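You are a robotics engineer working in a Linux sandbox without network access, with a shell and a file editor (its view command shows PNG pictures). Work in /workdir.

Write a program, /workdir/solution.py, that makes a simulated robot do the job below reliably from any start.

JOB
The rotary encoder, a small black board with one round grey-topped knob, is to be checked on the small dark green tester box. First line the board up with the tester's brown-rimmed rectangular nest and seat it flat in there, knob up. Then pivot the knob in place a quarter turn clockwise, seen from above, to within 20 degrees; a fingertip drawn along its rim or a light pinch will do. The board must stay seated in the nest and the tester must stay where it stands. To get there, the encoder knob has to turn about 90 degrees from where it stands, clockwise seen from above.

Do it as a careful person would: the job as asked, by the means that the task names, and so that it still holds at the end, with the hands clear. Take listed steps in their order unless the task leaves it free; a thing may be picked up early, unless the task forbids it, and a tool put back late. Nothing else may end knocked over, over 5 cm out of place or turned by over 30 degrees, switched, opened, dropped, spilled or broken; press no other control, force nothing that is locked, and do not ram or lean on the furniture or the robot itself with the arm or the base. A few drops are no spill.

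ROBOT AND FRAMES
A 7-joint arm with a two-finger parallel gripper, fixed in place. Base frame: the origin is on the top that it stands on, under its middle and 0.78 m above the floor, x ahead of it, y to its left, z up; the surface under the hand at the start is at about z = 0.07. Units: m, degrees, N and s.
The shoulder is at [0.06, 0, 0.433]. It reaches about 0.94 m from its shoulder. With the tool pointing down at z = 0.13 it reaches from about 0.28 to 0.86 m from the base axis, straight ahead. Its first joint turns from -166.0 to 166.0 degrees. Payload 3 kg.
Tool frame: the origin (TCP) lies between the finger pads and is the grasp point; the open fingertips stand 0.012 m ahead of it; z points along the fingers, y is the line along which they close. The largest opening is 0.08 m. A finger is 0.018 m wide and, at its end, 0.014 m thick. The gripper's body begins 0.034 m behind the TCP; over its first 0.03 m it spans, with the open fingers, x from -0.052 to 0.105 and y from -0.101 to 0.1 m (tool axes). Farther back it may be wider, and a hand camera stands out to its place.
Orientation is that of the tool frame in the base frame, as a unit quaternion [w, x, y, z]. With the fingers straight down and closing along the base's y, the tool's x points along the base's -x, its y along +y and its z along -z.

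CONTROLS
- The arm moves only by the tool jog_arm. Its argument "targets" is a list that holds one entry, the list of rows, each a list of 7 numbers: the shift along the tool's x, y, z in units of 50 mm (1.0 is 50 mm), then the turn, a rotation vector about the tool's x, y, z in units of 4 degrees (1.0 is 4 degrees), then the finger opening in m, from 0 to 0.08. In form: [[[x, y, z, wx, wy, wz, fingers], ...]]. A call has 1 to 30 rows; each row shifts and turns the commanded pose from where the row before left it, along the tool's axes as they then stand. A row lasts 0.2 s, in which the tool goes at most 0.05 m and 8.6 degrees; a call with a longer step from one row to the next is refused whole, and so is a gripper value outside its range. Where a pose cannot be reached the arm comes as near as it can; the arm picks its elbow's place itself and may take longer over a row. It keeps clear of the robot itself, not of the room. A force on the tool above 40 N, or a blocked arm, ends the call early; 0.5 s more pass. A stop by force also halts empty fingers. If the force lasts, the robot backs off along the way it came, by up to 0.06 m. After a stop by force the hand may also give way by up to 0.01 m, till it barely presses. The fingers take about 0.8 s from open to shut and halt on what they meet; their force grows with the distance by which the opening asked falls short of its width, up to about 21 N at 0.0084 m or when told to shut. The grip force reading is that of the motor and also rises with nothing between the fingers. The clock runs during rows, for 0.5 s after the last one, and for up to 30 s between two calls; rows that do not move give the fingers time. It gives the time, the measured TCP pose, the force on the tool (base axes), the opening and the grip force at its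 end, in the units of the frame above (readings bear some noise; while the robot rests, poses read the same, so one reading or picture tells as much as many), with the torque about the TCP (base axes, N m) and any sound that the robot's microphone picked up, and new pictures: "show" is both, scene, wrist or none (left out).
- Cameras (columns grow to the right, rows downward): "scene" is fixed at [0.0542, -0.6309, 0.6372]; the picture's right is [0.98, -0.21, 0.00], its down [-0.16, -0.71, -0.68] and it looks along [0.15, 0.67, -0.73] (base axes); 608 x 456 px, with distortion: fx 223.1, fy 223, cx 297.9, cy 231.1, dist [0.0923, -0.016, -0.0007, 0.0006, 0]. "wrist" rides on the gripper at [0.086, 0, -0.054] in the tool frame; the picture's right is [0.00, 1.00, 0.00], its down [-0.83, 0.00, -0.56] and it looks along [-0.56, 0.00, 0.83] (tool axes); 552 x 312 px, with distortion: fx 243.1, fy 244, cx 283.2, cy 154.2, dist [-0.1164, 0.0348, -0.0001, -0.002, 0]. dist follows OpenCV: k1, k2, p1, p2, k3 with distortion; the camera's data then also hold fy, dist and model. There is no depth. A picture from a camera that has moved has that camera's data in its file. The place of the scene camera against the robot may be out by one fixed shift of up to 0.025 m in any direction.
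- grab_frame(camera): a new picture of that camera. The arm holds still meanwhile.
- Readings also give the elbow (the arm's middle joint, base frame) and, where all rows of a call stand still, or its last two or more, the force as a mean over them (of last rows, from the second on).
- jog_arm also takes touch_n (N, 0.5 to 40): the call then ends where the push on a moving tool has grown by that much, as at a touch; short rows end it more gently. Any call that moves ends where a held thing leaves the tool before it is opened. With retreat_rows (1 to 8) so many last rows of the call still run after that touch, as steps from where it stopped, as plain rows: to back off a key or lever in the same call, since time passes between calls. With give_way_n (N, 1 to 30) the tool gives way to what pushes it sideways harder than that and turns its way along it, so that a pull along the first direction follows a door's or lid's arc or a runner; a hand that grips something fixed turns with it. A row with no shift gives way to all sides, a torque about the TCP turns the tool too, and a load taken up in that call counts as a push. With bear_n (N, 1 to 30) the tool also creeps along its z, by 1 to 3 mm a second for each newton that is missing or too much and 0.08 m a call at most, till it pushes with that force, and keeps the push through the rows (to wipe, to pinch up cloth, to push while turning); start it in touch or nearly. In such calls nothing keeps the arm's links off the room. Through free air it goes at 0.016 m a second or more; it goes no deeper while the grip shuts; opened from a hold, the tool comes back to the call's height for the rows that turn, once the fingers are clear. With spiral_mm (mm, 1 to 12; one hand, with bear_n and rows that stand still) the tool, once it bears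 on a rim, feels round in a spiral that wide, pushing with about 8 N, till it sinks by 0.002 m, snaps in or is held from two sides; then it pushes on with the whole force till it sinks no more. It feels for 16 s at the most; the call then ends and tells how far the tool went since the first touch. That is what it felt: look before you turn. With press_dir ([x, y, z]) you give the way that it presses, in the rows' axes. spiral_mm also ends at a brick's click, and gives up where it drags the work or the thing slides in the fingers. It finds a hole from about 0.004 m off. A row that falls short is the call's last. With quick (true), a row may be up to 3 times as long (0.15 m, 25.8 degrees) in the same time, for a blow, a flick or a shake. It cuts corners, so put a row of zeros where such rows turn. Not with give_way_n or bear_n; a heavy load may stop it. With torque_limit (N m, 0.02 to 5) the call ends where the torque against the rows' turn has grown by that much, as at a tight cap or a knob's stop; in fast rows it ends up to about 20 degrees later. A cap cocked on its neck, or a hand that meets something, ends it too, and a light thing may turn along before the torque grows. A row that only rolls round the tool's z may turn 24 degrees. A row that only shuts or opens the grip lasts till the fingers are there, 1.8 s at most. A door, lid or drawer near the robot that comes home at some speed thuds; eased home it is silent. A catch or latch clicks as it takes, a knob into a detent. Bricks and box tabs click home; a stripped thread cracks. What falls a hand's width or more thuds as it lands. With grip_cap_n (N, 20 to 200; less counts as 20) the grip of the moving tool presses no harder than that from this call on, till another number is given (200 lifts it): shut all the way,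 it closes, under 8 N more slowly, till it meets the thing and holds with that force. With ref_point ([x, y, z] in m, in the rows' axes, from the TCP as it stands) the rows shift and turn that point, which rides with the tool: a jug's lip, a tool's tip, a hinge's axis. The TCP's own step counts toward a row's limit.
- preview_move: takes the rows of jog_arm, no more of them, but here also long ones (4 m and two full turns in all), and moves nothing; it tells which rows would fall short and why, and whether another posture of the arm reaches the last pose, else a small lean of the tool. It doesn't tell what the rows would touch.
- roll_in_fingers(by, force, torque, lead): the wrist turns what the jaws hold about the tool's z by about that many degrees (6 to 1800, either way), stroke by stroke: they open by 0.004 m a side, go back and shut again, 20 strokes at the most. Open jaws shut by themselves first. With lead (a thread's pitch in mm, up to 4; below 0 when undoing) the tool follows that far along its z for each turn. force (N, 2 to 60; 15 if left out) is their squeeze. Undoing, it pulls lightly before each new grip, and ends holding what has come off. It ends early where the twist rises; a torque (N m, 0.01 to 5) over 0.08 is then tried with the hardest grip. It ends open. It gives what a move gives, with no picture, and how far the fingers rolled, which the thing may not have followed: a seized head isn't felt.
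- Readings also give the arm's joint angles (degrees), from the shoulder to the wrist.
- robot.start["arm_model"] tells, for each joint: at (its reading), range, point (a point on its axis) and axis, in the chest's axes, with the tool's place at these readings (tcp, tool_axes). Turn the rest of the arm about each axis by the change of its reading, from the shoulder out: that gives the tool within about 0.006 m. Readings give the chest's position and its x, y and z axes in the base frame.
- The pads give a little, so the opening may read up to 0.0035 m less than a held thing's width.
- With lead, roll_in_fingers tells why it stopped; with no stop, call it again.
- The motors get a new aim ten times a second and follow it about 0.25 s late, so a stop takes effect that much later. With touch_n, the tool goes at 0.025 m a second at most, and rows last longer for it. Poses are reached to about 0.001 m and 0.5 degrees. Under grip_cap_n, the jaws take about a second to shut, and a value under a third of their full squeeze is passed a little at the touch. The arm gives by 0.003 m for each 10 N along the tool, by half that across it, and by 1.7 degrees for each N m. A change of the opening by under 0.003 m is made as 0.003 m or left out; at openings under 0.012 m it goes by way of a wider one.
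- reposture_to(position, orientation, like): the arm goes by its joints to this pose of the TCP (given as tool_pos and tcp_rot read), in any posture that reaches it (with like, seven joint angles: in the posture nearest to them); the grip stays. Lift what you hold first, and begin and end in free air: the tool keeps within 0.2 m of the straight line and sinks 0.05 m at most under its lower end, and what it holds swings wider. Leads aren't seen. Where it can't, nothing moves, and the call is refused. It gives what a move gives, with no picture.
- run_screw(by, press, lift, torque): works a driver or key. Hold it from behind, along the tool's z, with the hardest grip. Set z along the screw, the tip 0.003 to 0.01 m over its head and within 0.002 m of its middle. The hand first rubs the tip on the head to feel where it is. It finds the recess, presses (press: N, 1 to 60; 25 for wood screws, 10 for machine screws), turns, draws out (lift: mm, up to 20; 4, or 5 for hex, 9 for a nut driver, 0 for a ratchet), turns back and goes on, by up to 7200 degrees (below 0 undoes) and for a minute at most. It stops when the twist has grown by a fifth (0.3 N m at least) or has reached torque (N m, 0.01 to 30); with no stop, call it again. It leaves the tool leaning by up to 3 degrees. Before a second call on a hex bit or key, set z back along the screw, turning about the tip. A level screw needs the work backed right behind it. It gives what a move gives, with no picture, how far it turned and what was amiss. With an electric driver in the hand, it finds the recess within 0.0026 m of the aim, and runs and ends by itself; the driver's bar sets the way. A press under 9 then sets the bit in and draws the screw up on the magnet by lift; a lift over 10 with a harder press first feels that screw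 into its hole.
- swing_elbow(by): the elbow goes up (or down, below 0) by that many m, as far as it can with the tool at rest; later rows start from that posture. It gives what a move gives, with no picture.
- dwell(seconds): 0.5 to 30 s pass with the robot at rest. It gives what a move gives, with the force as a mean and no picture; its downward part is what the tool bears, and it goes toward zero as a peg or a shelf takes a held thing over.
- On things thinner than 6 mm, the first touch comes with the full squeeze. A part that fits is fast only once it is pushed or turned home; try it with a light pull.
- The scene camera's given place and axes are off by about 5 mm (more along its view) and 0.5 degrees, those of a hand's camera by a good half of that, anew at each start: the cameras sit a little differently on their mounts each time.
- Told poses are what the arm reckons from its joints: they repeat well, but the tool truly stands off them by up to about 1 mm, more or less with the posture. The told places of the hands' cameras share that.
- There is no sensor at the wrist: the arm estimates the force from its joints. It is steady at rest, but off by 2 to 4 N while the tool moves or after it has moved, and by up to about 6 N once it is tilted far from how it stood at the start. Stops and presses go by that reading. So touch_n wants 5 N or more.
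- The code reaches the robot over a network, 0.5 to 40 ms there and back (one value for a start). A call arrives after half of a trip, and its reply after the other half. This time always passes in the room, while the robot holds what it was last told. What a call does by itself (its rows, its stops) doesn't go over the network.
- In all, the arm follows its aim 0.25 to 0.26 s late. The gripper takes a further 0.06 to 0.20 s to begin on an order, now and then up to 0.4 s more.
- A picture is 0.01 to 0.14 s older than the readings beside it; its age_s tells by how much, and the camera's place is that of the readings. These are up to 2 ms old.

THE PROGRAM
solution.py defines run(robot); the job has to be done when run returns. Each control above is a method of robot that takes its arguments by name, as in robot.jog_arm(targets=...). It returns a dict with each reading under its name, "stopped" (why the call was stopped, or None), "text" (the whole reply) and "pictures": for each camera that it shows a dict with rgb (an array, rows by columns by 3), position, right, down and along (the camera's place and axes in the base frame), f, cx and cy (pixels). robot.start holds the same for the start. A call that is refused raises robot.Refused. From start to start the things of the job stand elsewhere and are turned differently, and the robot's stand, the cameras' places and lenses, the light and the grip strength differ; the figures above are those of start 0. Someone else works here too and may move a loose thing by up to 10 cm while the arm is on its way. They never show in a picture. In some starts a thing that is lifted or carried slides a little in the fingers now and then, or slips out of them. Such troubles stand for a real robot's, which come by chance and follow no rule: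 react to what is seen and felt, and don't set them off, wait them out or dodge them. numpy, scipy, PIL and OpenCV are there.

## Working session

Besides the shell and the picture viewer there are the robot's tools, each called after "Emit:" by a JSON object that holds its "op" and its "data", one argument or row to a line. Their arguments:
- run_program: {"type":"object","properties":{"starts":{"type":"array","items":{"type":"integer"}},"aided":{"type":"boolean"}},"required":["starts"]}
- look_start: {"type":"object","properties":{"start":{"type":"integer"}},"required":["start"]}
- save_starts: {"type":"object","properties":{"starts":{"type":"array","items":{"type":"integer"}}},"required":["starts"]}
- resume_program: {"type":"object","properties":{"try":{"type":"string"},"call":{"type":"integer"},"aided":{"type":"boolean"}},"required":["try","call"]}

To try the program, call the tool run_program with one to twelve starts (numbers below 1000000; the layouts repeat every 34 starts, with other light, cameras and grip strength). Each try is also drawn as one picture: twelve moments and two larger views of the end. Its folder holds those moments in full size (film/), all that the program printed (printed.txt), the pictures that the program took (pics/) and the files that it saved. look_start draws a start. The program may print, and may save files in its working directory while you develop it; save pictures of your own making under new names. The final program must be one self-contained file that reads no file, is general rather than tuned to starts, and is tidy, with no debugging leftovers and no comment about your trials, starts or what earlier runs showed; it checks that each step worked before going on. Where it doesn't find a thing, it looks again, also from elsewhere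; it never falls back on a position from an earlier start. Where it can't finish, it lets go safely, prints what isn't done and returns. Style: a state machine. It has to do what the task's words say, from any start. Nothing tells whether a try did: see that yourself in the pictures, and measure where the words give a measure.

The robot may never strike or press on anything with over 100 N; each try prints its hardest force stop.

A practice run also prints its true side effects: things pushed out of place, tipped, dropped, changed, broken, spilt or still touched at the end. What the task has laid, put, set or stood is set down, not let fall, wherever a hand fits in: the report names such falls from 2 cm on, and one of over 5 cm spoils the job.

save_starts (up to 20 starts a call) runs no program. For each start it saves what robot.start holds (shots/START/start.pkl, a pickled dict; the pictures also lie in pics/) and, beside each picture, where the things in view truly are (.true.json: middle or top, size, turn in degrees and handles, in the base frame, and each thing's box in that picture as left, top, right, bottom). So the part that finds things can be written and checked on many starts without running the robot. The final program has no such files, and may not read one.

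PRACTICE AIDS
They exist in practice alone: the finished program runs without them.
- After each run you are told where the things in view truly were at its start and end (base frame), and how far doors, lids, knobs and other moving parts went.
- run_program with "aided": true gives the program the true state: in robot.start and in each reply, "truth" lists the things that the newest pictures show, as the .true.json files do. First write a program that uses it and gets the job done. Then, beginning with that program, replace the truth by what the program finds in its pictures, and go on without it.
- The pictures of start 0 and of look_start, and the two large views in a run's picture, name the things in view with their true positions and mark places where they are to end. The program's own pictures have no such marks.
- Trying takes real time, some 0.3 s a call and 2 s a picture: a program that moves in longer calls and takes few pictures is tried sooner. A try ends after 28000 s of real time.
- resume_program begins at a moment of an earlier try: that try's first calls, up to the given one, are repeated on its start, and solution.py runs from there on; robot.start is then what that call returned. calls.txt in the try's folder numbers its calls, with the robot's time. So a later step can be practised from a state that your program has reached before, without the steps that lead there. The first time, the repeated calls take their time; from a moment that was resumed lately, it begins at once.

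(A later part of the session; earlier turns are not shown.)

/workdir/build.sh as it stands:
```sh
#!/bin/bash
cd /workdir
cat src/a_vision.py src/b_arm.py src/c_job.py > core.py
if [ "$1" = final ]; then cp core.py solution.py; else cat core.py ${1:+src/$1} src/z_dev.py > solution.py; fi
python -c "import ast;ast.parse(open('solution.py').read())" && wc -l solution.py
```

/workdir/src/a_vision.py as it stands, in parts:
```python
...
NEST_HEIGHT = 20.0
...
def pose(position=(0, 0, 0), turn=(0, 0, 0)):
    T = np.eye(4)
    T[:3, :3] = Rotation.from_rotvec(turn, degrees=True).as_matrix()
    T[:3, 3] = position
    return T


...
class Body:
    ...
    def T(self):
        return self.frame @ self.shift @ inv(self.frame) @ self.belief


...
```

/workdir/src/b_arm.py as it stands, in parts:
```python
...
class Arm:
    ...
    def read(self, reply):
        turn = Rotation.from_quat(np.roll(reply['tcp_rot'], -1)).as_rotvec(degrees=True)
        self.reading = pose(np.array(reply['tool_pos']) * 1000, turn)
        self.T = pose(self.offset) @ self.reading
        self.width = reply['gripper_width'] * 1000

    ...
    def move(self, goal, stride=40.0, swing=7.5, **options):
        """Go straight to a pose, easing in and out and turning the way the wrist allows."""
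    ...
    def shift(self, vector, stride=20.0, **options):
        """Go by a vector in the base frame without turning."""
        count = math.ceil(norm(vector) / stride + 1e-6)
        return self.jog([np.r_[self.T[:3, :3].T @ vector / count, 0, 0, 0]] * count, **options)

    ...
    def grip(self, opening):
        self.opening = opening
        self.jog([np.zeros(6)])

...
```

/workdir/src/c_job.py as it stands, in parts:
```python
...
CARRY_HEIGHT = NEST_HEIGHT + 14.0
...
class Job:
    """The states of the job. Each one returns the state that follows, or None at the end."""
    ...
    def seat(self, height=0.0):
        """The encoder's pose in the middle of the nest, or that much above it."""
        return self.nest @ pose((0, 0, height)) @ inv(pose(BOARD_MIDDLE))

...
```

```bash
cd /workdir && cat src/c_job.py
```

```text
# ------------------------------------------------------------------ the job

GRIP_HEIGHT = KNOB_TOP - 2.0
CARRY_HEIGHT = NEST_HEIGHT + 14.0
LOOKOUT_HEIGHT = 190.0
CLUTTER_HEIGHT = 42.0
OVER_RIM = 7.0
QUARTER_TURN = 90.0
BOARD_SLACK = 3.0

# How far a thing may be from where it is believed: along x, y and z, then about them.
ROUGHLY = (10, 10, 5, 1, 1, 8)
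ON_BENCH = (5, 5, 0.1, 0.1, 0.1, 8)
IN_NEST = (2, 3, 1, 4, 4, 4)
STANDING_STILL = (2, 2, 0.3, 0.1, 0.1, 1.5)
IN_FINGERS = (0.3, 0.2, 2, 0.3, 2, 2)


def camera_correction(views, nest):
    """The wrist camera's true pose in its told one, and the tester's, from views all round it."""
    corners = np.array([(x, y, z) for x in (-17, 60) for y in (-28, 28) for z in (-5, 5)], float)

    def image(camera, T):
        q = apply(inv(camera) @ T, corners)
        return (q[:, :2] / q[:, 2:]).ravel() * 250

    def errors(v):
        correction, T = pose(v[:3], v[3:6]), nest @ level(v[6:9], v[9])
        misfits = [image(picture.told @ correction, T) - image(picture.T, seen) for picture, seen in views]
        doubts = np.r_[v[:3] / 6, v[3:6] / 0.5, (T[2, 3] - BENCH_HEIGHT - NEST_HEIGHT) / 1.0]
        return np.r_[np.concatenate(misfits), doubts]

    v = least_squares(errors, np.zeros(10)).x
    return pose(v[:3], v[3:6]), nest @ level(v[6:9], v[9]), np.abs(errors(v)[:-7]).max()


class Job:
    """The states of the job. Each one returns the state that follows, or None at the end."""

    def __init__(self, robot):
        self.robot, self.arm = robot, Arm(robot)
        self.bench = BENCH_HEIGHT
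        self.nest = None
        self.empty_views = []     # pictures of the tester without the encoder, each with the nest's pose
        self.encoder = None
        self.rests = STANDING     # how the encoder may lie on the bench
        self.held = None          # the encoder's pose in the tool's frame
        self.spot = None          # where a held encoder can be put down
        self.first_mark = None    # the bearing of the knob's mark before it was turned
        self.turned = 0.0
        self.snags = 0
        self.trouble = ''

    def run(self):
        state, visits = self.find_tester, {}
        while state:
            visits[state] = visits.get(state, 0) + 1
            if visits[state] > 12:
                state = self.fail('the step "%s" did not work' % state.__name__)
            try:
                state = state()
            except self.robot.Refused as refusal:
                if state == self.give_up:
                    print('Not done: %s.' % self.trouble)
                    return
                state = self.fail('the robot refused a move (%s)' % refusal)

    def fail(self, trouble):
        self.trouble = trouble
        return self.give_up

    # ---- looking

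    def search(self, model, rests, lookout):
        """Turn on the spot and yield what may be the thing, first where the scene camera sees it."""
        arm = self.arm
        for limit in (0.27, 0.45, 0.7):
            arm.rise(lookout[2])
            hints = sightings(arm.overview(), model, rests, (0, 0), 900, self.bench, 12)
            angles = [wrist_angle(lookout, bearing(found[0][1][:3, 3] - lookout)) for found in hints[:1]]
            for angle in angles + [-110, -37, 37, 110]:
                arm.rise(lookout[2])
                arm.move(hand_pose(lookout, wrist_yaw(lookout, angle)))
                for found in sightings(arm.look(), model, rests, lookout, 600, self.bench):
                    if found[0][0] < limit:
                        yield found[0][1]

    def recognise(self, picture, model, rests, place, spread):
        """The thing's pose where a close picture shows it near a place, else None."""
        for found in sightings(picture, model, rests, place, 170, self.bench, 4):
            guesses = []
            for misfit, T in found:
                if misfit < 0.8 and not any(agree(T, other, 30, 40) for other in guesses):
                    guesses.append(T)
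            bodies = [close_in(picture, model, T, spread) for T in guesses[:3 + len(rests)]]
            best = max(bodies, key=lambda body: body.likeness, default=None)
            if best and best.likeness > 0.75:
                return best.T
        return None

    def visit(self, model, rests, T, spread):
        """Go and look closely at where a thing may be."""
        arm, place = self.arm, np.r_[T[:2, 3], self.bench + 15]
        goal = arm.viewpoint(place, wrist_yaw(place, 0.5 * wrist_angle(place, arm.yaw)), 190)
        arm.rise(goal[2, 3])
        arm.move(goal)
        return self.recognise(arm.look(), model, rests, place, spread)

    def measure_encoder(self, picture):
        """The encoder's pose where it stands on the bench as believed, else None."""
        body = Body(ENCODER, self.encoder, ON_BENCH)
        fit(picture, [body], [(TESTER, self.nest)])
        return level([*body.T[:2, 3], self.bench], heading(body.T)) if body.likeness > 0.7 else None

    def measure_both(self, picture, board):
        """Fit the encoder and the tester in one picture; False where one of them is not there."""
        tester = Body(TESTER, self.nest, STANDING_STILL)
        fit(picture, [board, tester], sigmas=(2.0, 1.2, 0.8))
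        if min(board.likeness, tester.likeness) < 0.6:
            return False
        self.encoder, self.nest = board.T, tester.T
        return True

    def measure_load(self):
        """Look at the encoder in the fingers over the nest; a slide in the fingers is followed."""
        picture, tool = self.arm.look(), self.arm.T
        for _ in range(3):
            board = Body(ENCODER, tool @ self.held, IN_FINGERS, tool)
            seen = self.measure_both(picture, board)
            if agree(board.T, board.belief, 1.0, 2.5):
                break
            self.held = inv(tool) @ board.T
        return seen

    def follow_mark(self, picture):
        """Read how far the knob has turned on the board; False where its mark can't be seen."""
        mark = read_pointer(picture, self.encoder)
        if mark is None:
            return False
        if self.first_mark is None:
            self.first_mark = mark + self.turned
        self.turned = wrap(self.first_mark - mark)
        return True

    # ---- judging and planning

    def seat(self, height=0.0):
        """The encoder's pose in the middle of the nest, or that much above it."""
        return self.nest @ pose((0, 0, height)) @ inv(pose(BOARD_MIDDLE))

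    def off_seat(self):
        return twist(inv(self.seat()) @ self.encoder)

    def in_nest(self):
        return (np.abs(self.off_seat()) < (2.5, 7.5, 2.3, 5, 5, 8)).all()

    def holding(self):
        return self.arm.opening == SHUT and self.arm.width > 5

    def gap(self, points, block=TESTER_BLOCKS[0]):
        """How far points are to the side of a block of the tester."""
        middle, half, _ = block
        return norm(np.maximum(np.abs(apply(inv(self.nest), points)[..., :2] - middle) - half, 0), axis=-1)

    def clearance(self, tool, hand, roomy):
        """How far the hand stays above the bench, the tester and, unless there is room, what stands about."""
        points = apply(tool, hand)
        ground = np.where(hand[:, 2] > -30, 0.0, 3.0 if roomy else CLUTTER_HEIGHT)
        for block in TESTER_BLOCKS:
            ground = np.maximum(ground, (self.gap(points, block) < 2) * (NEST_HEIGHT + block[2]))
        return (points[:, 2] - self.bench - ground).min()

    def grasp_turn(self):
        """The tool's yaw on the encoder: best closing across the board, and within the wrist's range."""
        def cost(offset):
            angles = [abs(wrist_angle(T[:3, 3], heading(T) + offset)) for T in (self.encoder, self.nest)]
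            return 10 * max(max(angles) - WRIST_FREEDOM, 0) + abs(abs(offset) - 90)
        return min(range(-180, 180, 5), key=cost)

    def free_grasp(self, roomy):
        """The tool's pose and opening that take the knob as it lies, as nearly along it as there is room for."""
        knob, axis = apply(self.encoder, (0, 0, 24)), self.encoder[:3, 2]
        plans = []
        for angle, pitch in itertools.product(np.arange(-WRIST_FREEDOM, WRIST_FREEDOM, 3), range(-45, 46, 3)):
            tool = hand_pose(knob, wrist_yaw(knob, angle), pitch)
            _, askew, along = np.degrees(np.arcsin(np.clip(-axis @ tool[:3, :3], -1, 1)))
            if abs(askew) < 5 and (roomy or abs(pitch) <= 24):
                for depth, opening in itertools.product((7, 5, 3.5, 2), (AROUND_KNOB, 32.0, 22.0)):
                    cost = 2 * abs(askew) - along + 0.02 * abs(angle) + 80 / depth + 300 / (opening - 12)
                    plans.append((cost, tool @ pose((0, 0, depth - 12)), opening))
        hands = {opening: hand_points(opening) for _, _, opening in plans[:3]}
        plans.sort(key=lambda plan: plan[0])
        return next((plan[1:] for plan in plans if self.clearance(plan[1], hands[plan[2]], roomy) > 1), None)

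    def landing(self):
        """The tool's pose that puts the load on the spot: so that it will stand, or else on its side."""
        hand, plans = hand_points(32.0), []
        for pitch in range(-50, 51):
            tool = hand_pose(self.spot, wrist_yaw(self.spot, SIDEWAYS), pitch)
            load = landed(tool @ self.held, self.bench)
            if self.clearance(load @ inv(self.held), hand, True) > 0.5:
                plans.append((tilt(load) if tilt(load) < 45 else 45 + abs(tilt(load) - 98), load @ inv(self.held)))
        return min(plans, key=lambda plan: plan[0], default=(0, None))[1]

    def deal_with(self, T):
        """The state that suits the encoder at this pose."""
        self.encoder = T
        if self.in_nest():
            return self.inspect
        standing = tilt(T) < 10 and abs(T[2, 3] - self.bench) < 4
        return self.grasp if standing and self.gap(T[:3, 3]) > 42 else self.pick_up

    # ---- states: finding

    def find_tester(self):
        rests = [pose((0, 0, NEST_HEIGHT))]
        for guess in self.search(TESTER, rests, np.array(self.robot.start['tool_pos']) * 1000):
            self.nest = self.visit(TESTER, rests, guess, ROUGHLY)
            if self.nest is not None:
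                return self.calibrate
        return self.fail('the tester was not found')

    def calibrate(self):
        """The wrist camera is not quite where it is told to be: measure it on the tester."""
        arm, views = self.arm, []
        middle = apply(self.nest, TESTER_MIDDLE)
        for angle, distance, pitch in ((-85, 135, 0), (-30, 150, 22), (10, 135, 0), (95, 135, 0)):
            arm.move(arm.viewpoint(middle, wrist_yaw(middle, angle), distance, pitch))
            picture = arm.look()
            body = close_in(picture, TESTER, self.nest, (15, 15, 15, 2, 2, 5))
            if body.likeness < 0.8:
                return self.find_tester
            views.append((picture, body.T))
            arm.correction, self.nest, error = camera_correction(views, level(self.nest[:3, 3], heading(self.nest)))
        self.bench = self.nest[2, 3] - NEST_HEIGHT
        for picture, _ in views:
            picture.T = picture.told @ arm.correction
        self.empty_views = [(picture, self.nest) for picture, _ in views]
        return self.find_encoder if error < 2.5 else self.calibrate

    def find_encoder(self):
        lookout = np.r_[self.nest[:2, 3], self.bench + LOOKOUT_HEIGHT]
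        for guess in self.search(ENCODER, self.rests, lookout):
            found = self.visit(ENCODER, self.rests, guess, ON_BENCH)
            if found is not None:
                return self.deal_with(found)
        return self.fail('the encoder was not found')

    def find_again(self):
        """The encoder has moved or slipped out: look round where it was last."""
        self.arm.rise(self.bench + 90)
        self.arm.grip(WIDE)
        near_tester = self.gap(self.encoder[:3, 3]) < 30
        found = self.look_over_tester() if near_tester else None
        if found is None:
            found = self.visit(ENCODER, self.rests, self.encoder, ON_BENCH)
        if found is None and not near_tester:
            found = self.look_over_tester()
        return self.find_encoder if found is None else self.deal_with(found)

    def look_over_tester(self):
        """The encoder's pose where it lies on or beside the tester, else None."""
        arm, views = self.arm, []
        for older, nest in self.empty_views[::-1]:
            older = copy.copy(older)
            older.T = self.nest @ inv(nest) @ older.T
            arm.move(older.T @ inv(arm.mount @ arm.correction))
            patch = Patch(arm.look(), apply(self.nest, TESTER.points), 55)
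            views.append((patch, novelty(patch, older, self.nest[2, 3])))
        T, evidence = fallen_pose(views, apply(self.nest, TESTER_MIDDLE))
        return T if evidence > 200 else None

    # ---- states: seating

    def grasp(self):
        arm, offset = self.arm, self.grasp_turn()
        self.encoder = level([*self.encoder[:2, 3], self.bench], heading(self.encoder))
        arm.opening = AROUND_KNOB
        for height, stride, tolerance in ((50, 40, 6), (24, 20, 2), (0, 10, 1.5)):
            goal = hand_pose(apply(self.encoder, (0, 0, GRIP_HEIGHT + height)), heading(self.encoder) + offset)
            if not arm.move(goal, stride):
                return self.find_again
            picture = arm.look()
            seen = self.measure_encoder(picture)
            if seen is None or not agree(seen, self.encoder, tolerance, 5):
                return self.find_again
            self.encoder = seen
            if self.first_mark is None:
                self.follow_mark(picture)
        arm.settle(apply(self.encoder, (0, 0, GRIP_HEIGHT)))
        arm.grip(SHUT)
        self.rests, self.spot = ANY_REST, self.encoder[:3, 3]
        seen = self.measure_encoder(arm.look())
        if seen is None or not agree(seen, self.encoder, 2, 5) or abs(arm.width - KNOB_WIDTH) > 2:
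            arm.grip(AROUND_KNOB)
            return self.find_again
        change = twist(inv(self.encoder) @ seen) / 2
        self.take(self.encoder @ pose(change[:3], change[3:]))
        return self.carry

    def take(self, T):
        """Note how the fingers hold the encoder that was at this pose: they have centred its knob."""
        held = inv(self.arm.T) @ T
        self.held = pose((0, -apply(held, (0, 0, 22))[1], 0)) @ held
        self.snags = 0

    def carry(self):
        arm = self.arm
        arm.shift([0, 0, CARRY_HEIGHT], stride=8)
        if self.holding():
            arm.move(self.seat(CARRY_HEIGHT - NEST_HEIGHT) @ inv(self.held), stride=20, swing=6)
        self.encoder = arm.T @ self.held
        return self.line_up

    def line_up(self):
        arm = self.arm
        for _ in range(6):
            if not self.holding():
                return self.find_again
            if not self.measure_load():
                return self.start_over
            error = self.off_seat() - (0, 0.4, OVER_RIM, 0, 0, 0)
            if norm(error[3:]) > 1.8 or abs(error[2]) > 1.5:
                arm.move(self.seat(OVER_RIM) @ inv(self.encoder) @ arm.T, stride=5, swing=3)
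                continue

            def misfit(step):
                return (np.abs(error[:2] + step @ self.nest[:3, :2]) / NEST_PLAY).max() + 0.1 * norm(step)

            step = min((np.array([x, y, 0.0]) for x in range(-4, 5) for y in range(-4, 5)), key=misfit)
            if not step.any():
                break
            arm.settle(arm.position + step)
        return self.lower

    def lower(self):
        arm = self.arm
        goal = arm.position[2] - (inv(self.nest) @ arm.T @ self.held)[2, 3] + 0.6
        arm.shift([0, 0, goal - arm.position[2]], stride=1.5, touch_n=5)
        if not self.holding():
            return self.find_again
        if arm.position[2] < goal + 1.9 and self.measure_load() and self.in_nest():
            arm.grip(AROUND_KNOB)
            return self.inspect
        arm.rise(goal + OVER_RIM, stride=3)
        self.snags += 1
        return self.line_up if self.snags < 3 else self.put_down

    def start_over(self):
        """The tester or the load is not as believed: put the encoder back and find both anew."""
        self.put_down()
        return self.find_tester

    # ---- states: setting a fallen encoder on its feet

    def pick_up(self):
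        arm = self.arm
        self.rests = ANY_REST
        spot = clear_spot(Picture(self.robot.start['pictures']['scene']), self.nest[:3, 3], self.bench)
        plan = self.free_grasp(roomy=norm((self.encoder[:3, 3] - spot)[:2]) < 45)
        if plan is None:
            return self.fail('the encoder lies where the fingers can not get at it')
        goal, arm.opening = plan
        arm.rise(goal[2, 3] + 50)
        for height, stride in ((50, 30), (18, 15)):
            if not arm.move(pose((0, 0, height)) @ goal, stride, swing=6):
                return self.find_again
        if arm.shift(goal[:3, 3] - arm.position, stride=2, touch_n=6):
            arm.settle(goal[:3, 3])
        elif arm.position[2] > goal[2, 3] + 3:
            return self.find_again
        arm.grip(SHUT)
        if not self.holding():
            arm.grip(plan[1])
            return self.find_again
        self.take(self.encoder)
        self.spot = spot
        return self.put_down

    def put_down(self):
        arm, goal = self.arm, self.landing()
        if goal is None:
            goal = landed(pose([*(self.spot - arm.position)[:2], 0]) @ arm.T @ self.held, self.bench) @ inv(self.held)
        lifted = landed(arm.T @ self.held, self.bench + CARRY_HEIGHT) @ inv(self.held)
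        arm.rise(lifted[2, 3], stride=8)
        for waypoint in (pose([*(goal - lifted)[:2, 3], 0]) @ lifted, pose((0, 0, 18)) @ goal):
            if self.holding():
                arm.move(waypoint, stride=20, swing=6)
        if self.holding():
            arm.shift(goal[:3, 3] + (0, 0, 0.7) - arm.position, stride=2, touch_n=5)
            arm.grip(32.0)
        self.encoder = arm.T @ self.held
        return self.find_again

    # ---- states: turning

    def inspect(self):
        """Look at the board in the nest and read how far the mark on the knob has come round."""
        arm, seated = self.arm, False
        arm.rise(self.nest[2, 3] + KNOB_TOP + 25, stride=10)
        middle = apply(self.nest, (5, 0, 10))
        for angle in (wrist_angle(middle, arm.yaw), 80, 0, -80):
            arm.move(arm.viewpoint(middle, wrist_yaw(middle, angle), 135))
            picture = arm.look()
            believed = self.seat() @ pose((0, self.off_seat()[1], 0))
            if self.measure_both(picture, Body(ENCODER, believed, IN_NEST)):
                seated = self.in_nest()
                if not seated or self.follow_mark(picture):
                    break
        if not seated:
            return self.find_again
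        done = abs(self.turned - QUARTER_TURN) < 10 and abs(self.off_seat()[1]) < 2
        return self.finish if done else self.turn

    def turn(self):
        """Pinch the knob lightly, bring the board to the middle of the nest, and turn."""
        arm, angle = self.arm, QUARTER_TURN - self.turned
        knob = apply(self.encoder, (0, 0, GRIP_HEIGHT))
        arm.opening = AROUND_KNOB
        for height, stride in ((25, 30), (0, 10)):
            if not arm.move(hand_pose(knob + (0, 0, height), wrist_yaw(knob, angle / 2)), stride):
                return self.inspect
        if not self.measure_both(arm.look(), Body(ENCODER, self.encoder, STANDING_STILL)):
            return self.inspect
        arm.settle(apply(self.encoder, (0, 0, GRIP_HEIGHT)))
        arm.grip(LIGHT_PINCH)
        if abs(arm.width - KNOB_WIDTH) < 1.5:
            if abs(self.off_seat()[1]) > 1.5:
                arm.settle(arm.position + self.nest[:3, 1] * (0.3 - self.off_seat()[1]))
                self.encoder = self.seat()
            # The board turns in the nest before the knob follows; turning back squares it again.
            slack, yaw, rows = math.copysign(BOARD_SLACK, angle), arm.yaw, math.ceil(abs(angle) / 4 + 1)
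            arm.jog([(0, 0, 0, 0, 0, share) for share in [(angle + slack) / rows] * rows + [0, 0, -slack]])
            self.turned += wrap(yaw - arm.yaw)
        arm.grip(AROUND_KNOB)
        return self.inspect

    # ---- states: the end

    def finish(self):
        self.arm.rise(self.bench + LOOKOUT_HEIGHT)
        print('The board is seated and the knob is turned by %.0f degrees clockwise.' % self.turned)

    def give_up(self):
        if self.holding() and self.held is not None:
            self.put_down()
        if self.arm.opening < AROUND_KNOB:
            self.arm.grip(32.0)
        self.arm.rise(self.bench + LOOKOUT_HEIGHT)
        print('Not done: %s.' % self.trouble)


def run(robot):
    Job(robot).run()
```

```bash
cd /workdir && ./build.sh && cat sm.py sl.sh && cat dv.py && ls runs | tail -5
```

```text
1288 solution.py
import sys,re,glob
for r in sys.argv[1:]:
    st='';out=[];last=''
    for ln in open(r+'/dbg.txt'):
        if ln.startswith('STATE'):
            st=ln.split()[1]
            if st=='lower': out.append('LU'+last)
        m=re.search(r'board in nest \[(.*)\]',ln)
        if m:
            v=[float(x) for x in m[1].split()]; last='(%.1f %.1f %.1f|%.0f %.0f %.0f)'%tuple(v)
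            if st in('inspect',): out.append('I'+last)
        m=re.search(r'el [\d.]+ +(\S.*)',ln)
        if m: out.append(f'[{st}: {m[1].strip()[:60]}]')
        m=re.search(r'pointer (\S+) (\S+) (\S+)',ln)
        if m: out.append(f'p{m[1]}/{m[2]}/{m[3]}')
    print(r[5:],*out)
#!/bin/bash
# sl.sh run from-state : compact log
sed -n "/STATE $2/,/STATE ${3:-finish}/p" runs/$1/dbg.txt | sed -E 's/ shift [^;]*;/;/g; s/ nest \[.*//; s/ j7 [-0-9.]+ el [0-9.]+//; s/jog_arm //; s/pic wrist true //; s/ +/ /g; s/\[ /[/g' | grep -v sight | cut -c1-${4:-170}
import sys,pickle,json,time,glob,os
exec(open('core.py').read())
np.set_printoptions(suppress=True,precision=2,linewidth=200)
def load(r): return pickle.load(open(f'runs/{r}/log.pkl','rb'))
def tr(l): return {x['name']:x for x in l['reply'].get('truth') or []}
def pics(L): return [(i,l) for i,l in enumerate(L) if l['call']=='grab_frame' and l['kw']['camera']=='wrist']
def P(l): return Picture(l['reply']['pictures']['wrist'],l['corr'],apply(l['tool'],finger_blocks(l['width'])))
def gm(x): return (255*(np.clip(x,0,255)/255)**0.7).astype(np.uint8)[...,::-1].copy()
def grid(ims,cols,path='view/z.png'):
    h=max(i.shape[0] for i in ims); w=max(i.shape[1] for i in ims)
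    ims=[np.pad(i,((0,h-i.shape[0]),(0,w-i.shape[1]),(0,0))) for i in ims]
    while len(ims)%cols: ims.append(ims[0]*0)
    cv2.imwrite(path,np.vstack([np.hstack(ims[k:k+cols]) for k in range(0,len(ims),cols)]))
def label(im,t): cv2.putText(im,str(t),(2,12),0,0.4,(0,255,255)); return im
010_start34
010_start35
010_start36
010_start37
010_start38
```

Emit:
{"op": "run_program", "data": {
  "starts": [0,1,2,3],
  "aided": true
}}

```text
start 0: the program ran to its end; ended at 75 s after 49 calls; force stops 0; side effects: none; picture: runs/011_start0/film.png
truly, at the start (base frame, m): rotary encoder middle [0.167, -0.462, 0.077], turned -14.0 degrees; encoder nest top [0.349, -0.462, 0.09], turned -45.0 degrees; encoder knob middle [0.166, -0.465, 0.093], turned to 0.0 degrees (shut 0.0, open 360.0); hot plate switch middle [0.456, -0.256, 0.097], turned to -12.0 degrees (shut -12.0, open 12.0); positioning module middle [0.576, -0.011, 0.36], turned -44.0 degrees; capacitor middle [0.523, 0.029, 0.437], turned -45.0 degrees; display module middle [0.616, -0.045, 0.293], turned -42.0 degrees; motion sensor board middle [0.667, -0.099, 0.297], turned -39.0 degrees; reflow hot plate middle [0.54, -0.231, 0.104], turned -45.0 degrees; display module middle [0.578, -0.006, 0.293], turned -46.0 degrees; positioning drawer middle [0.614, -0.008, 0.37], slid to 0.0 (shut 0.0, open 0.115); motion sensor board middle [0.702, -0.135, 0.297], turned -37.0 degrees; spares drawer middle [0.704, -0.098, 0.435], slid to 0.0 (shut 0.0, open 0.115); relays drawer middle [0.704, -0.098, 0.37], slid to 0.0 (shut 0.0, open 0.115); displays drawer middle [0.614, -0.008, 0.304], slid to 0.0 (shut 0.0, open 0.115); capacitor middle [0.472, 0.08, 0.437], turned -44.0 degrees
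truly, at the end (base frame, m): rotary encoder middle [0.349, -0.461, 0.097], turned -45.0 degrees; encoder nest top [0.349, -0.462, 0.09], turned -45.0 degrees; encoder knob middle [0.347, -0.463, 0.113], turned to 88.3 degrees (shut 0.0, open 360.0); encoder tester switch middle [0.377, -0.504, 0.094], turned to 12.0 degrees (shut -12.0, open 12.0); encoder tester middle [0.364, -0.477, 0.083], turned -45.0 degrees; probe lead middle [0.543, -0.483, 0.077]; hot plate switch middle [0.456, -0.256, 0.097], turned to -12.0 degrees (shut -12.0, open 12.0); probe lead middle [0.612, -0.456, 0.08]; meter dial middle [0.629, -0.36, 0.11], turned to -60.0 degrees (shut -60.0, open 60.0); reflow hot plate middle [0.54, -0.231, 0.104], turned -45.0 degrees; multimeter middle [0.634, -0.356, 0.093], turned -45.0 degrees; parts scale middle [0.255, -0.155, 0.08], turned -45.0 degrees; test probe middle [0.707, -0.544, 0.077], turned -45.0 degrees; test probe middle [0.743, -0.509, 0.077], turned -45.0 degrees; power resistor middle [0.758, -0.458, 0.077], turned -45.0 degrees
truly, parts that move: encoder knob turns from 0 (shut) to 360 (open) degrees: 0 at the start, 0 to 88.3 on the way, 88.3 at the end; hot plate switch turns from -12 (shut) to 12 (open) degrees: -12 at the start, -12 to -12 on the way, -12 at the end; positioning drawer slides from 0 (shut) to 115 (open) mm: 0 at the start, 0 to 0 on the way, 0 at the end; spares drawer slides from 0 (shut) to 115 (open) mm: 0 at the start, 0 to 0 on the way, 0 at the end; relays drawer slides from 0 (shut) to 115 (open) mm: 0 at the start, 0 to 0 on the way, 0 at the end; displays drawer slides from 0 (shut) to 115 (open) mm: 0 at the start, 0 to 0 on the way, 0 at the end; tare button slides from 0 (shut) to 2 (open) mm: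 -0 at the start, -0 to -0 on the way, -0 at the end; grey fan rotor turns from 0 (shut) to 360 (open) degrees: -0 at the start, -0 to -0 on the way, -0 at the end
The board is seated and the knob is turned by 91 degrees clockwise.
grasp carry line_up lower inspect turn inspect finish

start 1: the program ran to its end; ended at 77 s after 60 calls; force stops 0; side effects: none; picture: runs/011_start1/film.png
truly, at the start (base frame, m): rotary encoder middle [0.232, -0.49, 0.077], turned -11.0 degrees; encoder nest top [0.345, -0.529, 0.09], turned -45.0 degrees; encoder knob middle [0.231, -0.493, 0.093], turned to 0.0 degrees (shut 0.0, open 360.0); positioning module middle [0.576, -0.082, 0.36], turned -44.0 degrees; charger board middle [0.522, -0.027, 0.358], turned -50.0 degrees; positioning module middle [0.611, -0.117, 0.36], turned -44.0 degrees; capacitor middle [0.472, 0.009, 0.437], turned -44.0 degrees; charger board middle [0.486, 0.008, 0.358], turned -49.0 degrees; display module middle [0.578, -0.077, 0.293], turned -46.0 degrees; positioning drawer middle [0.614, -0.079, 0.37], slid to 0.0 (shut 0.0, open 0.115); controller board middle [0.527, -0.017, 0.297], turned -52.0 degrees; blank boards drawer middle [0.614, -0.079, 0.435], slid to -0.0 (shut 0.0, open 0.115); chargers drawer middle [0.524, 0.011, 0.37], slid to 0.0 (shut 0.0, open 0.115); capacitors drawer middle [0.524, 0.011, 0.435], slid to 0.0 (shut 0.0, open 0.115); display module middle [0.616, -0.115, 0.293], turned -42.0 degrees; controller board middle [0.49, 0.012, 0.297], turned -49.0 degrees
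truly, at the end (base frame, m): rotary encoder middle [0.345, -0.529, 0.097], turned -44.0 degrees; encoder nest top [0.345, -0.529, 0.09], turned -45.0 degrees; encoder knob middle [0.343, -0.531, 0.113], turned to 91.9 degrees (shut 0.0, open 360.0); encoder tester switch middle [0.373, -0.572, 0.094], turned to 12.0 degrees (shut -12.0, open 12.0); encoder tester middle [0.361, -0.544, 0.083], turned -45.0 degrees; probe lead middle [0.543, -0.554, 0.077]; hot plate switch middle [0.456, -0.326, 0.097], turned to -12.0 degrees (shut -12.0, open 12.0); probe lead middle [0.611, -0.527, 0.08]; meter dial middle [0.629, -0.431, 0.11], turned to -60.0 degrees (shut -60.0, open 60.0); tare button middle [0.242, -0.272, 0.089], slid to -0.0 (shut 0.0, open 0.002); reflow hot plate middle [0.54, -0.302, 0.104], turned -45.0 degrees; multimeter middle [0.634, -0.427, 0.093], turned -45.0 degrees; parts scale middle [0.251, -0.223, 0.08], turned -45.0 degrees; test probe middle [0.707, -0.615, 0.077], turned -45.0 degrees; test probe middle [0.742, -0.58, 0.077], turned -45.0 degrees; power resistor middle [0.758, -0.529, 0.077], turned -45.0 degrees
truly, parts that move: encoder knob turns from 0 (shut) to 360 (open) degrees: 0 at the start, 0 to 91.9 on the way, 91.9 at the end; positioning drawer slides from 0 (shut) to 115 (open) mm: 0 at the start, 0 to 0 on the way, 0 at the end; blank boards drawer slides from 0 (shut) to 115 (open) mm: -0 at the start, -0 to -0 on the way, -0 at the end; chargers drawer slides from 0 (shut) to 115 (open) mm: 0 at the start, 0 to 0 on the way, 0 at the end; capacitors drawer slides from 0 (shut) to 115 (open) mm: 0 at the start, 0 to 0 on the way, 0 at the end; displays drawer slides from 0 (shut) to 115 (open) mm: 0 at the start,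 0 to 0 on the way, 0 at the end; controllers drawer slides from 0 (shut) to 115 (open) mm: 0 at the start, 0 to 0 on the way, 0 at the end; grey fan rotor turns from 0 (shut) to 360 (open) degrees: -0 at the start, -0 to -0 on the way, -0 at the end
The board is seated and the knob is turned by 92 degrees clockwise.
grasp find_again grasp carry line_up lower inspect turn inspect finish

start 2: the program ran to its end; ended at 84 s after 62 calls; force stops 0; side effects: none; picture: runs/011_start2/film.png
truly, at the start (base frame, m): rotary encoder middle [0.28, -0.677, 0.077], turned -152.0 degrees; encoder nest top [0.345, -0.599, 0.09], turned -45.0 degrees; encoder knob middle [0.279, -0.674, 0.093], turned to 0.0 degrees (shut 0.0, open 360.0); tare button middle [0.242, -0.342, 0.089], slid to -0.0 (shut 0.0, open 0.002); parts scale middle [0.251, -0.293, 0.08], turned -45.0 degrees
truly, at the end (base frame, m): rotary encoder middle [0.345, -0.598, 0.097], turned -45.0 degrees; encoder nest top [0.345, -0.599, 0.09], turned -45.0 degrees; encoder knob middle [0.342, -0.6, 0.113], turned to 88.9 degrees (shut 0.0, open 360.0); encoder tester switch middle [0.373, -0.642, 0.094], turned to 12.0 degrees (shut -12.0, open 12.0); encoder tester middle [0.36, -0.615, 0.083], turned -45.0 degrees; probe lead middle [0.543, -0.554, 0.077]; probe lead middle [0.612, -0.527, 0.08]; tare button middle [0.242, -0.342, 0.089], slid to -0.0 (shut 0.0, open 0.002); hot plate switch middle [0.456, -0.326, 0.097], turned to -12.0 degrees (shut -12.0, open 12.0); meter dial middle [0.629, -0.431, 0.11], turned to -60.0 degrees (shut -60.0, open 60.0); parts scale middle [0.251, -0.293, 0.08], turned -45.0 degrees; multimeter middle [0.634, -0.427, 0.093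], turned -45.0 degrees; reflow hot plate middle [0.54, -0.302, 0.104], turned -45.0 degrees; test probe middle [0.707, -0.615, 0.077], turned -45.0 degrees; test probe middle [0.743, -0.58, 0.077], turned -45.0 degrees; power resistor middle [0.758, -0.529, 0.077], turned -45.0 degrees
truly, parts that move: encoder knob turns from 0 (shut) to 360 (open) degrees: 0 at the start, -0.7 to 90.1 on the way, 88.9 at the end; tare button slides from 0 (shut) to 2 (open) mm: -0 at the start, -0 to -0 on the way, -0 at the end; encoder tester switch turns from -12 (shut) to 12 (open) degrees: 12 at the start, 12 to 12 on the way, 12 at the end; hot plate switch turns from -12 (shut) to 12 (open) degrees: -12 at the start, -12 to -12 on the way, -12 at the end; meter dial turns from -60 (shut) to 60 (open) degrees: -60 at the start, -60 to -60 on the way, -60 at the end
The board is seated and the knob is turned by 89 degrees clockwise.
grasp carry line_up lower inspect turn inspect turn inspect finish

start 3: the program ran to its end; ended at 72 s after 51 calls; force stops 0; side effects: none; picture: runs/011_start3/film.png
truly, at the start (base frame, m): rotary encoder middle [0.407, -0.174, 0.077], turned -137.0 degrees; encoder nest top [0.635, 0.02, 0.09], turned 0.0 degrees; encoder knob middle [0.405, -0.172, 0.093], turned to 0.0 degrees (shut 0.0, open 360.0)
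truly, at the end (base frame, m): rotary encoder middle [0.634, 0.021, 0.097], turned 0.0 degrees; encoder nest top [0.635, 0.02, 0.09], turned 0.0 degrees; encoder knob middle [0.634, 0.018, 0.113], turned to 88.1 degrees (shut 0.0, open 360.0); encoder tester switch middle [0.685, 0.009, 0.094], turned to 12.0 degrees (shut -12.0, open 12.0); encoder tester middle [0.657, 0.02, 0.083], turned 0.0 degrees; hot plate switch middle [0.603, 0.241, 0.097], turned to -12.0 degrees (shut -12.0, open 12.0); probe lead middle [0.826, 0.142, 0.077]; probe lead middle [0.855, 0.21, 0.08]; reflow hot plate middle [0.645, 0.318, 0.104], turned 0.0 degrees; meter dial middle [0.8, 0.29, 0.11], turned to -60.0 degrees (shut -60.0, open 60.0); multimeter middle [0.8, 0.296, 0.093], turned 0.0 degrees; parts scale middle [0.352, 0.17, 0.08], turned 0.0 degrees; test probe middle [0.985, 0.215, 0.077], turned 0.0 degrees; test probe middle [0.985, 0.265, 0.077], turned 0.0 degrees
truly, parts that move: encoder knob turns from 0 (shut) to 360 (open) degrees: 0 at the start, 0 to 88.1 on the way, 88.1 at the end; encoder tester switch turns from -12 (shut) to 12 (open) degrees: 12 at the start, 12 to 12 on the way, 12 at the end; hot plate switch turns from -12 (shut) to 12 (open) degrees: -12 at the start, -12 to -12 on the way, -12 at the end; meter dial turns from -60 (shut) to 60 (open) degrees: -60 at the start, -60 to -60 on the way, -60 at the end; grey fan switch turns from -12 (shut) to 12 (open) degrees: -12 at the start, -12 to -12 on the way, -12 at the end; tare button slides from 0 (shut) to 2 (open) mm: -0 at the start, -0 to -0 on the way, -0 at the end
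The board is seated and the knob is turned by 90 degrees clockwise.
grasp carry line_up lower inspect turn inspect finish
```

```bash
cd /workdir && python sm.py runs/011_* && ./sl.sh 011_start2 grasp finish 200
```

```text
011_start0 p276.0/95.2/4.6 LU(-0.4 -0.1 6.8|-0 -0 0) I(0.1 0.8 -0.6|-0 0 0) p275.0/112.1/3.5 I(-0.1 0.8 -0.2|0 0 -1) p185.0/91.4/3.7
011_start1 p274.0/61.7/3.7 LU(0.1 1.0 7.3|0 0 -1) I(0.0 1.8 0.6|0 0 1) p276.0/39.5/3.6 I(0.0 0.3 0.3|0 -0 1) p182.0/75.3/3.8
011_start2 p275.0/22.5/2.3 LU(0.0 0.5 7.2|0 0 0) I(-0.2 1.4 -0.1|1 0 0) p276.0/42.1/2.6 I(-1.0 2.0 0.2|0 0 -0) p184.0/72.8/2.1 I(-0.8 0.8 0.2|0 -0 -0) pNone/8.1/2.8 I(-1.5 1.1 -0.1|0 0 -1) p186.0/48.1/3.1
011_start3 p275.0/23.7/3.6 LU(-0.4 0.2 7.1|-0 0 0) I(-0.1 1.0 0.0|0 -0 0) p274.0/76.7/4.9 I(-0.6 0.9 0.2|1 0 -1) p185.0/50.0/4.5
STATE grasp
 #20 t 34.6 p [281.3 -674.2 147. ] F [-0.7, -0.8, 1.0] w 0.045 0.1 
 #21 enc [0.28, -0.677, 0.077] -152.0 0 knob [0.279, -0.674, 0.093] 0.0
 fit E like 0.89 at [280.38 -673.93 69.18] yaw -152.2 tilt 0.0;
 pointer 275.0 22.5 2.3
 #22 t 35.9 p [278.8 -674.3 120.9] F [-0.4, -2.0, 0.3] w 0.045 0.1 
 #23 enc [0.28, -0.677, 0.077] -152.0 0 knob [0.279, -0.674, 0.093] 0.0
 fit E like 0.85 at [280.46 -674.06 69.18] yaw -152.7 tilt 0.0;
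 #24 t 37.3 p [279.5 -674.4 97.7] F [1.1, -0.3, 2.2] w 0.045 0.1 
 #25 enc [0.28, -0.677, 0.077] -152.0 0 knob [0.279, -0.674, 0.093] 0.0
 fit E like 0.84 at [280.33 -674.02 69.17] yaw -152.1 tilt 0.0;
 #26 t 39.1 p [279.7 -674.2 97.8] F [-0.5, -0.2, 1.9] w 0.0133 42.6 
 #27 enc [0.281, -0.677, 0.077] -152.0 0 knob [0.279, -0.674, 0.093] -0.0
 fit E like 0.82 at [280.82 -673.68 69.16] yaw -151.9 tilt 0.0;
STATE carry
 #28 t 40.7 p [279.6 -675.1 131.5] F [-0.8, 0.9, 1.5] w 0.0133 43.3 
 #29 t 45.0 p [343.6 -601.7 132.4] F [-1.3, 0.2, 1.2] w 0.0133 42.6 
STATE line_up
 #30 enc [0.345, -0.6, 0.112] -45.0 0 knob [0.343, -0.602, 0.128] -0.0
 fit E like 0.81 at [343.85 -600.94 104.01] yaw -45.0 tilt 0.8; T like 0.90 at [346.41 -598.31 88.97] yaw -45.0 tilt 0.1;
 board in
 #31 t 46.5 p [343.9 -601.3 124.5] F [-0.3, 0.3, 2.2] w 0.0133 43.2 
 #32 enc [0.346, -0.599, 0.104] -44.0 1 knob [0.343, -0.602, 0.12] -0.0
 fit E like 0.81 at [344.48 -600.55 96.12] yaw -44.7 tilt 0.3; T like 0.87 at [346.37 -598.62 88.95] yaw -44.9 tilt 0.1;
 board in
STATE lower
 #33 t 48.4 p [344.7 -601. 117.9] F [1.4, -0.4, 2.6] w 0.0133 42.8 
 #34 enc [0.347, -0.599, 0.098] -45.0 1 knob [0.344, -0.602, 0.114] -0.3
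 fit E like 0.87 at [345.66 -600.09 89.59] yaw -45.8 tilt 0.4; T like 0.87 at [346.54 -598.35 89.19] yaw -45.0 tilt 0.1;
 board in
 #35 t 50.0 p [344.3 -600.8 117.7] F [1.4, -1.4, 2.4] w 0.0452 0.0 
STATE inspect
 #36 t 51.1 p [344.6 -600.8 144.9] F [-0.9, 0.4, 0.2] w 0.0452 0.0 
 #37 t 52.0 p [356.4 -594.5 157.3] F [-1.2, -0.7, 0.9] w 0.0452 0.1 
 #38 enc [0.346, -0.599, 0.097] -44.0 0 knob [0.344, -0.601, 0.113] -0.7
 fit E like 0.90 at [345.25 -599.4 88.95] yaw -44.9 tilt 0.5; T like 0.93 at [346.65 -598.32 89.04] yaw -45.1 tilt 0.2;
 board in
 pointer 276.0 42.1 2.6
STATE turn
 #39 t 53.4 p [344.9 -600.8 141.8] F [-0.3, -0.5, 1.9] w 0.0452 0.1 
 #40 t 54.8 p [344.2 -599.8 117.3] F [-0.4, -0.7, 1.1] w 0.0452 0.0 
 #41 enc [0.346, -0.599, 0.097] -44.0 0 knob [0.344, -0.601, 0.113] -0.7
 fit E like 0.90 at [345.12 -599.61 88.97] yaw -44.7 tilt 0.5; T like 0.89 at [346.38 -598.4 88.88] yaw -44.9 tilt 0.1;
 board in
 #42 t 56.5 p [344.3 -599.8 117.1] F [-0.5, -0.6, 1.2] w 0.0143 16.5 
 #43 t 62.4 p [344.2 -599.6 117.4] F [-1.4, 1.2, 1.1] w 0.0143 16.6 
 #44 t 63.5 p [344.2 -599.6 117.3] F [-1.5, 1.3, 1.0] w 0.0452 0.0 
STATE inspect
 #45 t 64.7 p [344.7 -600.2 144.2] F [-1.4, -1.6, 0.4] w 0.0452 0.0 
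 #46 t 65.6 p [355.8 -611.4 156.4] F [0.0, -0.9, 1.6] w 0.0452 0.2 
 #47 enc [0.346, -0.597, 0.097] -45.0 0 knob [0.343, -0.599, 0.113] 90.1
 fit E like 0.92 at [345. -598.64 89.47] yaw -45.5 tilt 0.3; T like 0.91 at [346.56 -598.55 89.3 ] yaw -45.2 tilt 0.1;
 board in
 pointer 184.0 72.8 2.1
STATE turn
 #48 t 68.1 p [343.2 -599.6 142. ] F [-2.0, 0.6, -0.5] w 0.0452 0.1 
 #49 t 69.4 p [344.5 -599.6 117.9] F [-2.2, 0.3, 1.0] w 0.0452 0.0 
 #50 enc [0.346, -0.597, 0.097] -45.0 0 knob [0.343, -0.599, 0.113] 90.1
 fit E like 0.84 at [344.68 -598.4 89.08] yaw -44.5 tilt 0.3; T like 0.89 at [345.9 -598.3 88.86] yaw -45.2 tilt 0.1;
 board in
 #51 t 70.6 p [344.6 -599.4 117.8] F [-2.5, -0.2, 0.5] w 0.0452 0.1 
 #52 t 71.3 p [343.5 -599.4 117.8] F [-1.9, -0.9, 0.9] w 0.0452 0.1 
 #53 t 72.6 p [343.6 -599.4 117.8] F [-2.0, -1.0, 1.0] w 0.0143 16.7 
 #54 t 73.4 p [342.5 -600.3 117.7] F [-0.1, -0.1, 2.3] w 0.0143 17.1 
 #55 t 74.9 p [342.5 -599.9 117.7] F [1.0, 1.4, 0.8] w 0.0143 17.2 
 #56 t 76.0 p [342.5 -599.9 117.7] F [1.0, 1.3, 0.6] w 0.0452 0.1 
STATE inspect
 #57 t 77.1 p [342.6 -600. 144.8] F [-1.2, 0.7, 0.5] w 0.0452 0.1 
 #58 t 78.0 p [359.5 -604.3 156.2] F [-1.0, 0.0, 0.4] w 0.0452 0.0 
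 #59 enc [0.345, -0.598, 0.097] -45.0 0 knob [0.342, -0.6, 0.113] 88.9
 fit E like 0.89 at [343.89 -599.1 89.48] yaw -45.7 tilt 0.1; T like 0.90 at [346.15 -598.05 89.32] yaw -45.5 tilt 0.1;
 board in
 pointer None 8.1 2.8
 #60 t 81.4 p [352.5 -591.2 156. ] F [-0.1, 0.5, -0.4] w 0.0452 0.0 
 #61 enc [0.345, -0.598, 0.097] -45.0 0 knob [0.342, -0.6, 0.113] 88.9
 fit E like 0.84 at [343.39 -598.32 89.27] yaw -45.9 tilt 0.6; T like 0.93 at [345.95 -597.91 89.37] yaw -45.4 tilt 0.1;
 board in
 pointer 186.0 48.1 3.1
STATE finish
```

View /workdir/runs/011_start2/film.png

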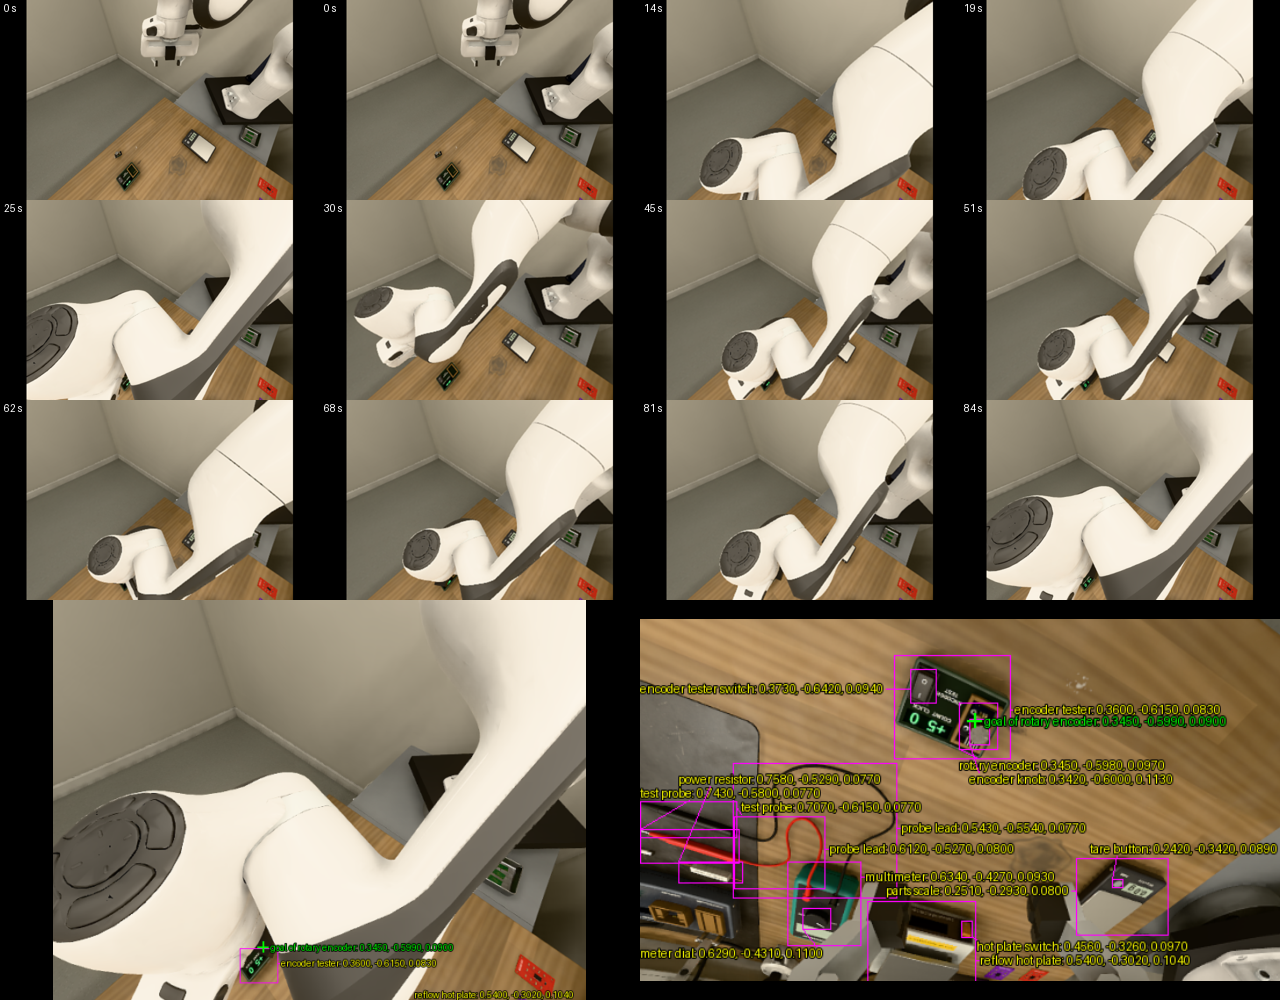

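```bash
cd /workdir && cat > src/y_drop.py <<'EOF'


# ---- practice only: let go once, over the tester or leaning over the bench
_carry=Job.carry; _dropped=[]
_MODE='MODE'
def carry(self):
    if _dropped: return _carry(self)
    _dropped.append(1)
    arm=self.arm; rng=np.random.default_rng(int(abs(arm.robot.start['pictures']['wrist']['f'])*1000))
    arm.shift([0,0,CARRY_HEIGHT],stride=8)
    if _MODE=='bench':
        arm.shift([0,0,15]); T=arm.T@pose(turn=(0,rng.choice([-1,1])*rng.uniform(35,45),0)); arm.move(T)
    else:
        a=rng.uniform(0,2*math.pi); d=rng.uniform(8,34)
        arm.move(pose((d*math.cos(a),d*math.sin(a),0))@self.seat(CARRY_HEIGHT-NEST_HEIGHT)@pose(turn=(0,0,rng.uniform(-20,20)))@inv(self.held),stride=20,swing=6)
    arm.grip(30.0); arm.grip(30.0)
    if _MODE=='bench': arm.shift([0,0,20])
    self.encoder=arm.T@self.held
    return self.find_again
Job.carry=carry
EOF
cat > build.sh <<'EOF'
#!/bin/bash
cd /workdir
cat src/a_vision.py src/b_arm.py src/c_job.py > core.py
if [ "$1" = final ]; then cp core.py solution.py; else cat core.py ${1:+src/$1} src/z_dev.py | sed "s/_MODE='MODE'/_MODE='$2'/" > solution.py; fi
python -c "import ast;ast.parse(open('solution.py').read())" && wc -l solution.py
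EOF
./build.sh y_drop.py tester
```

```text
1308 solution.py
```

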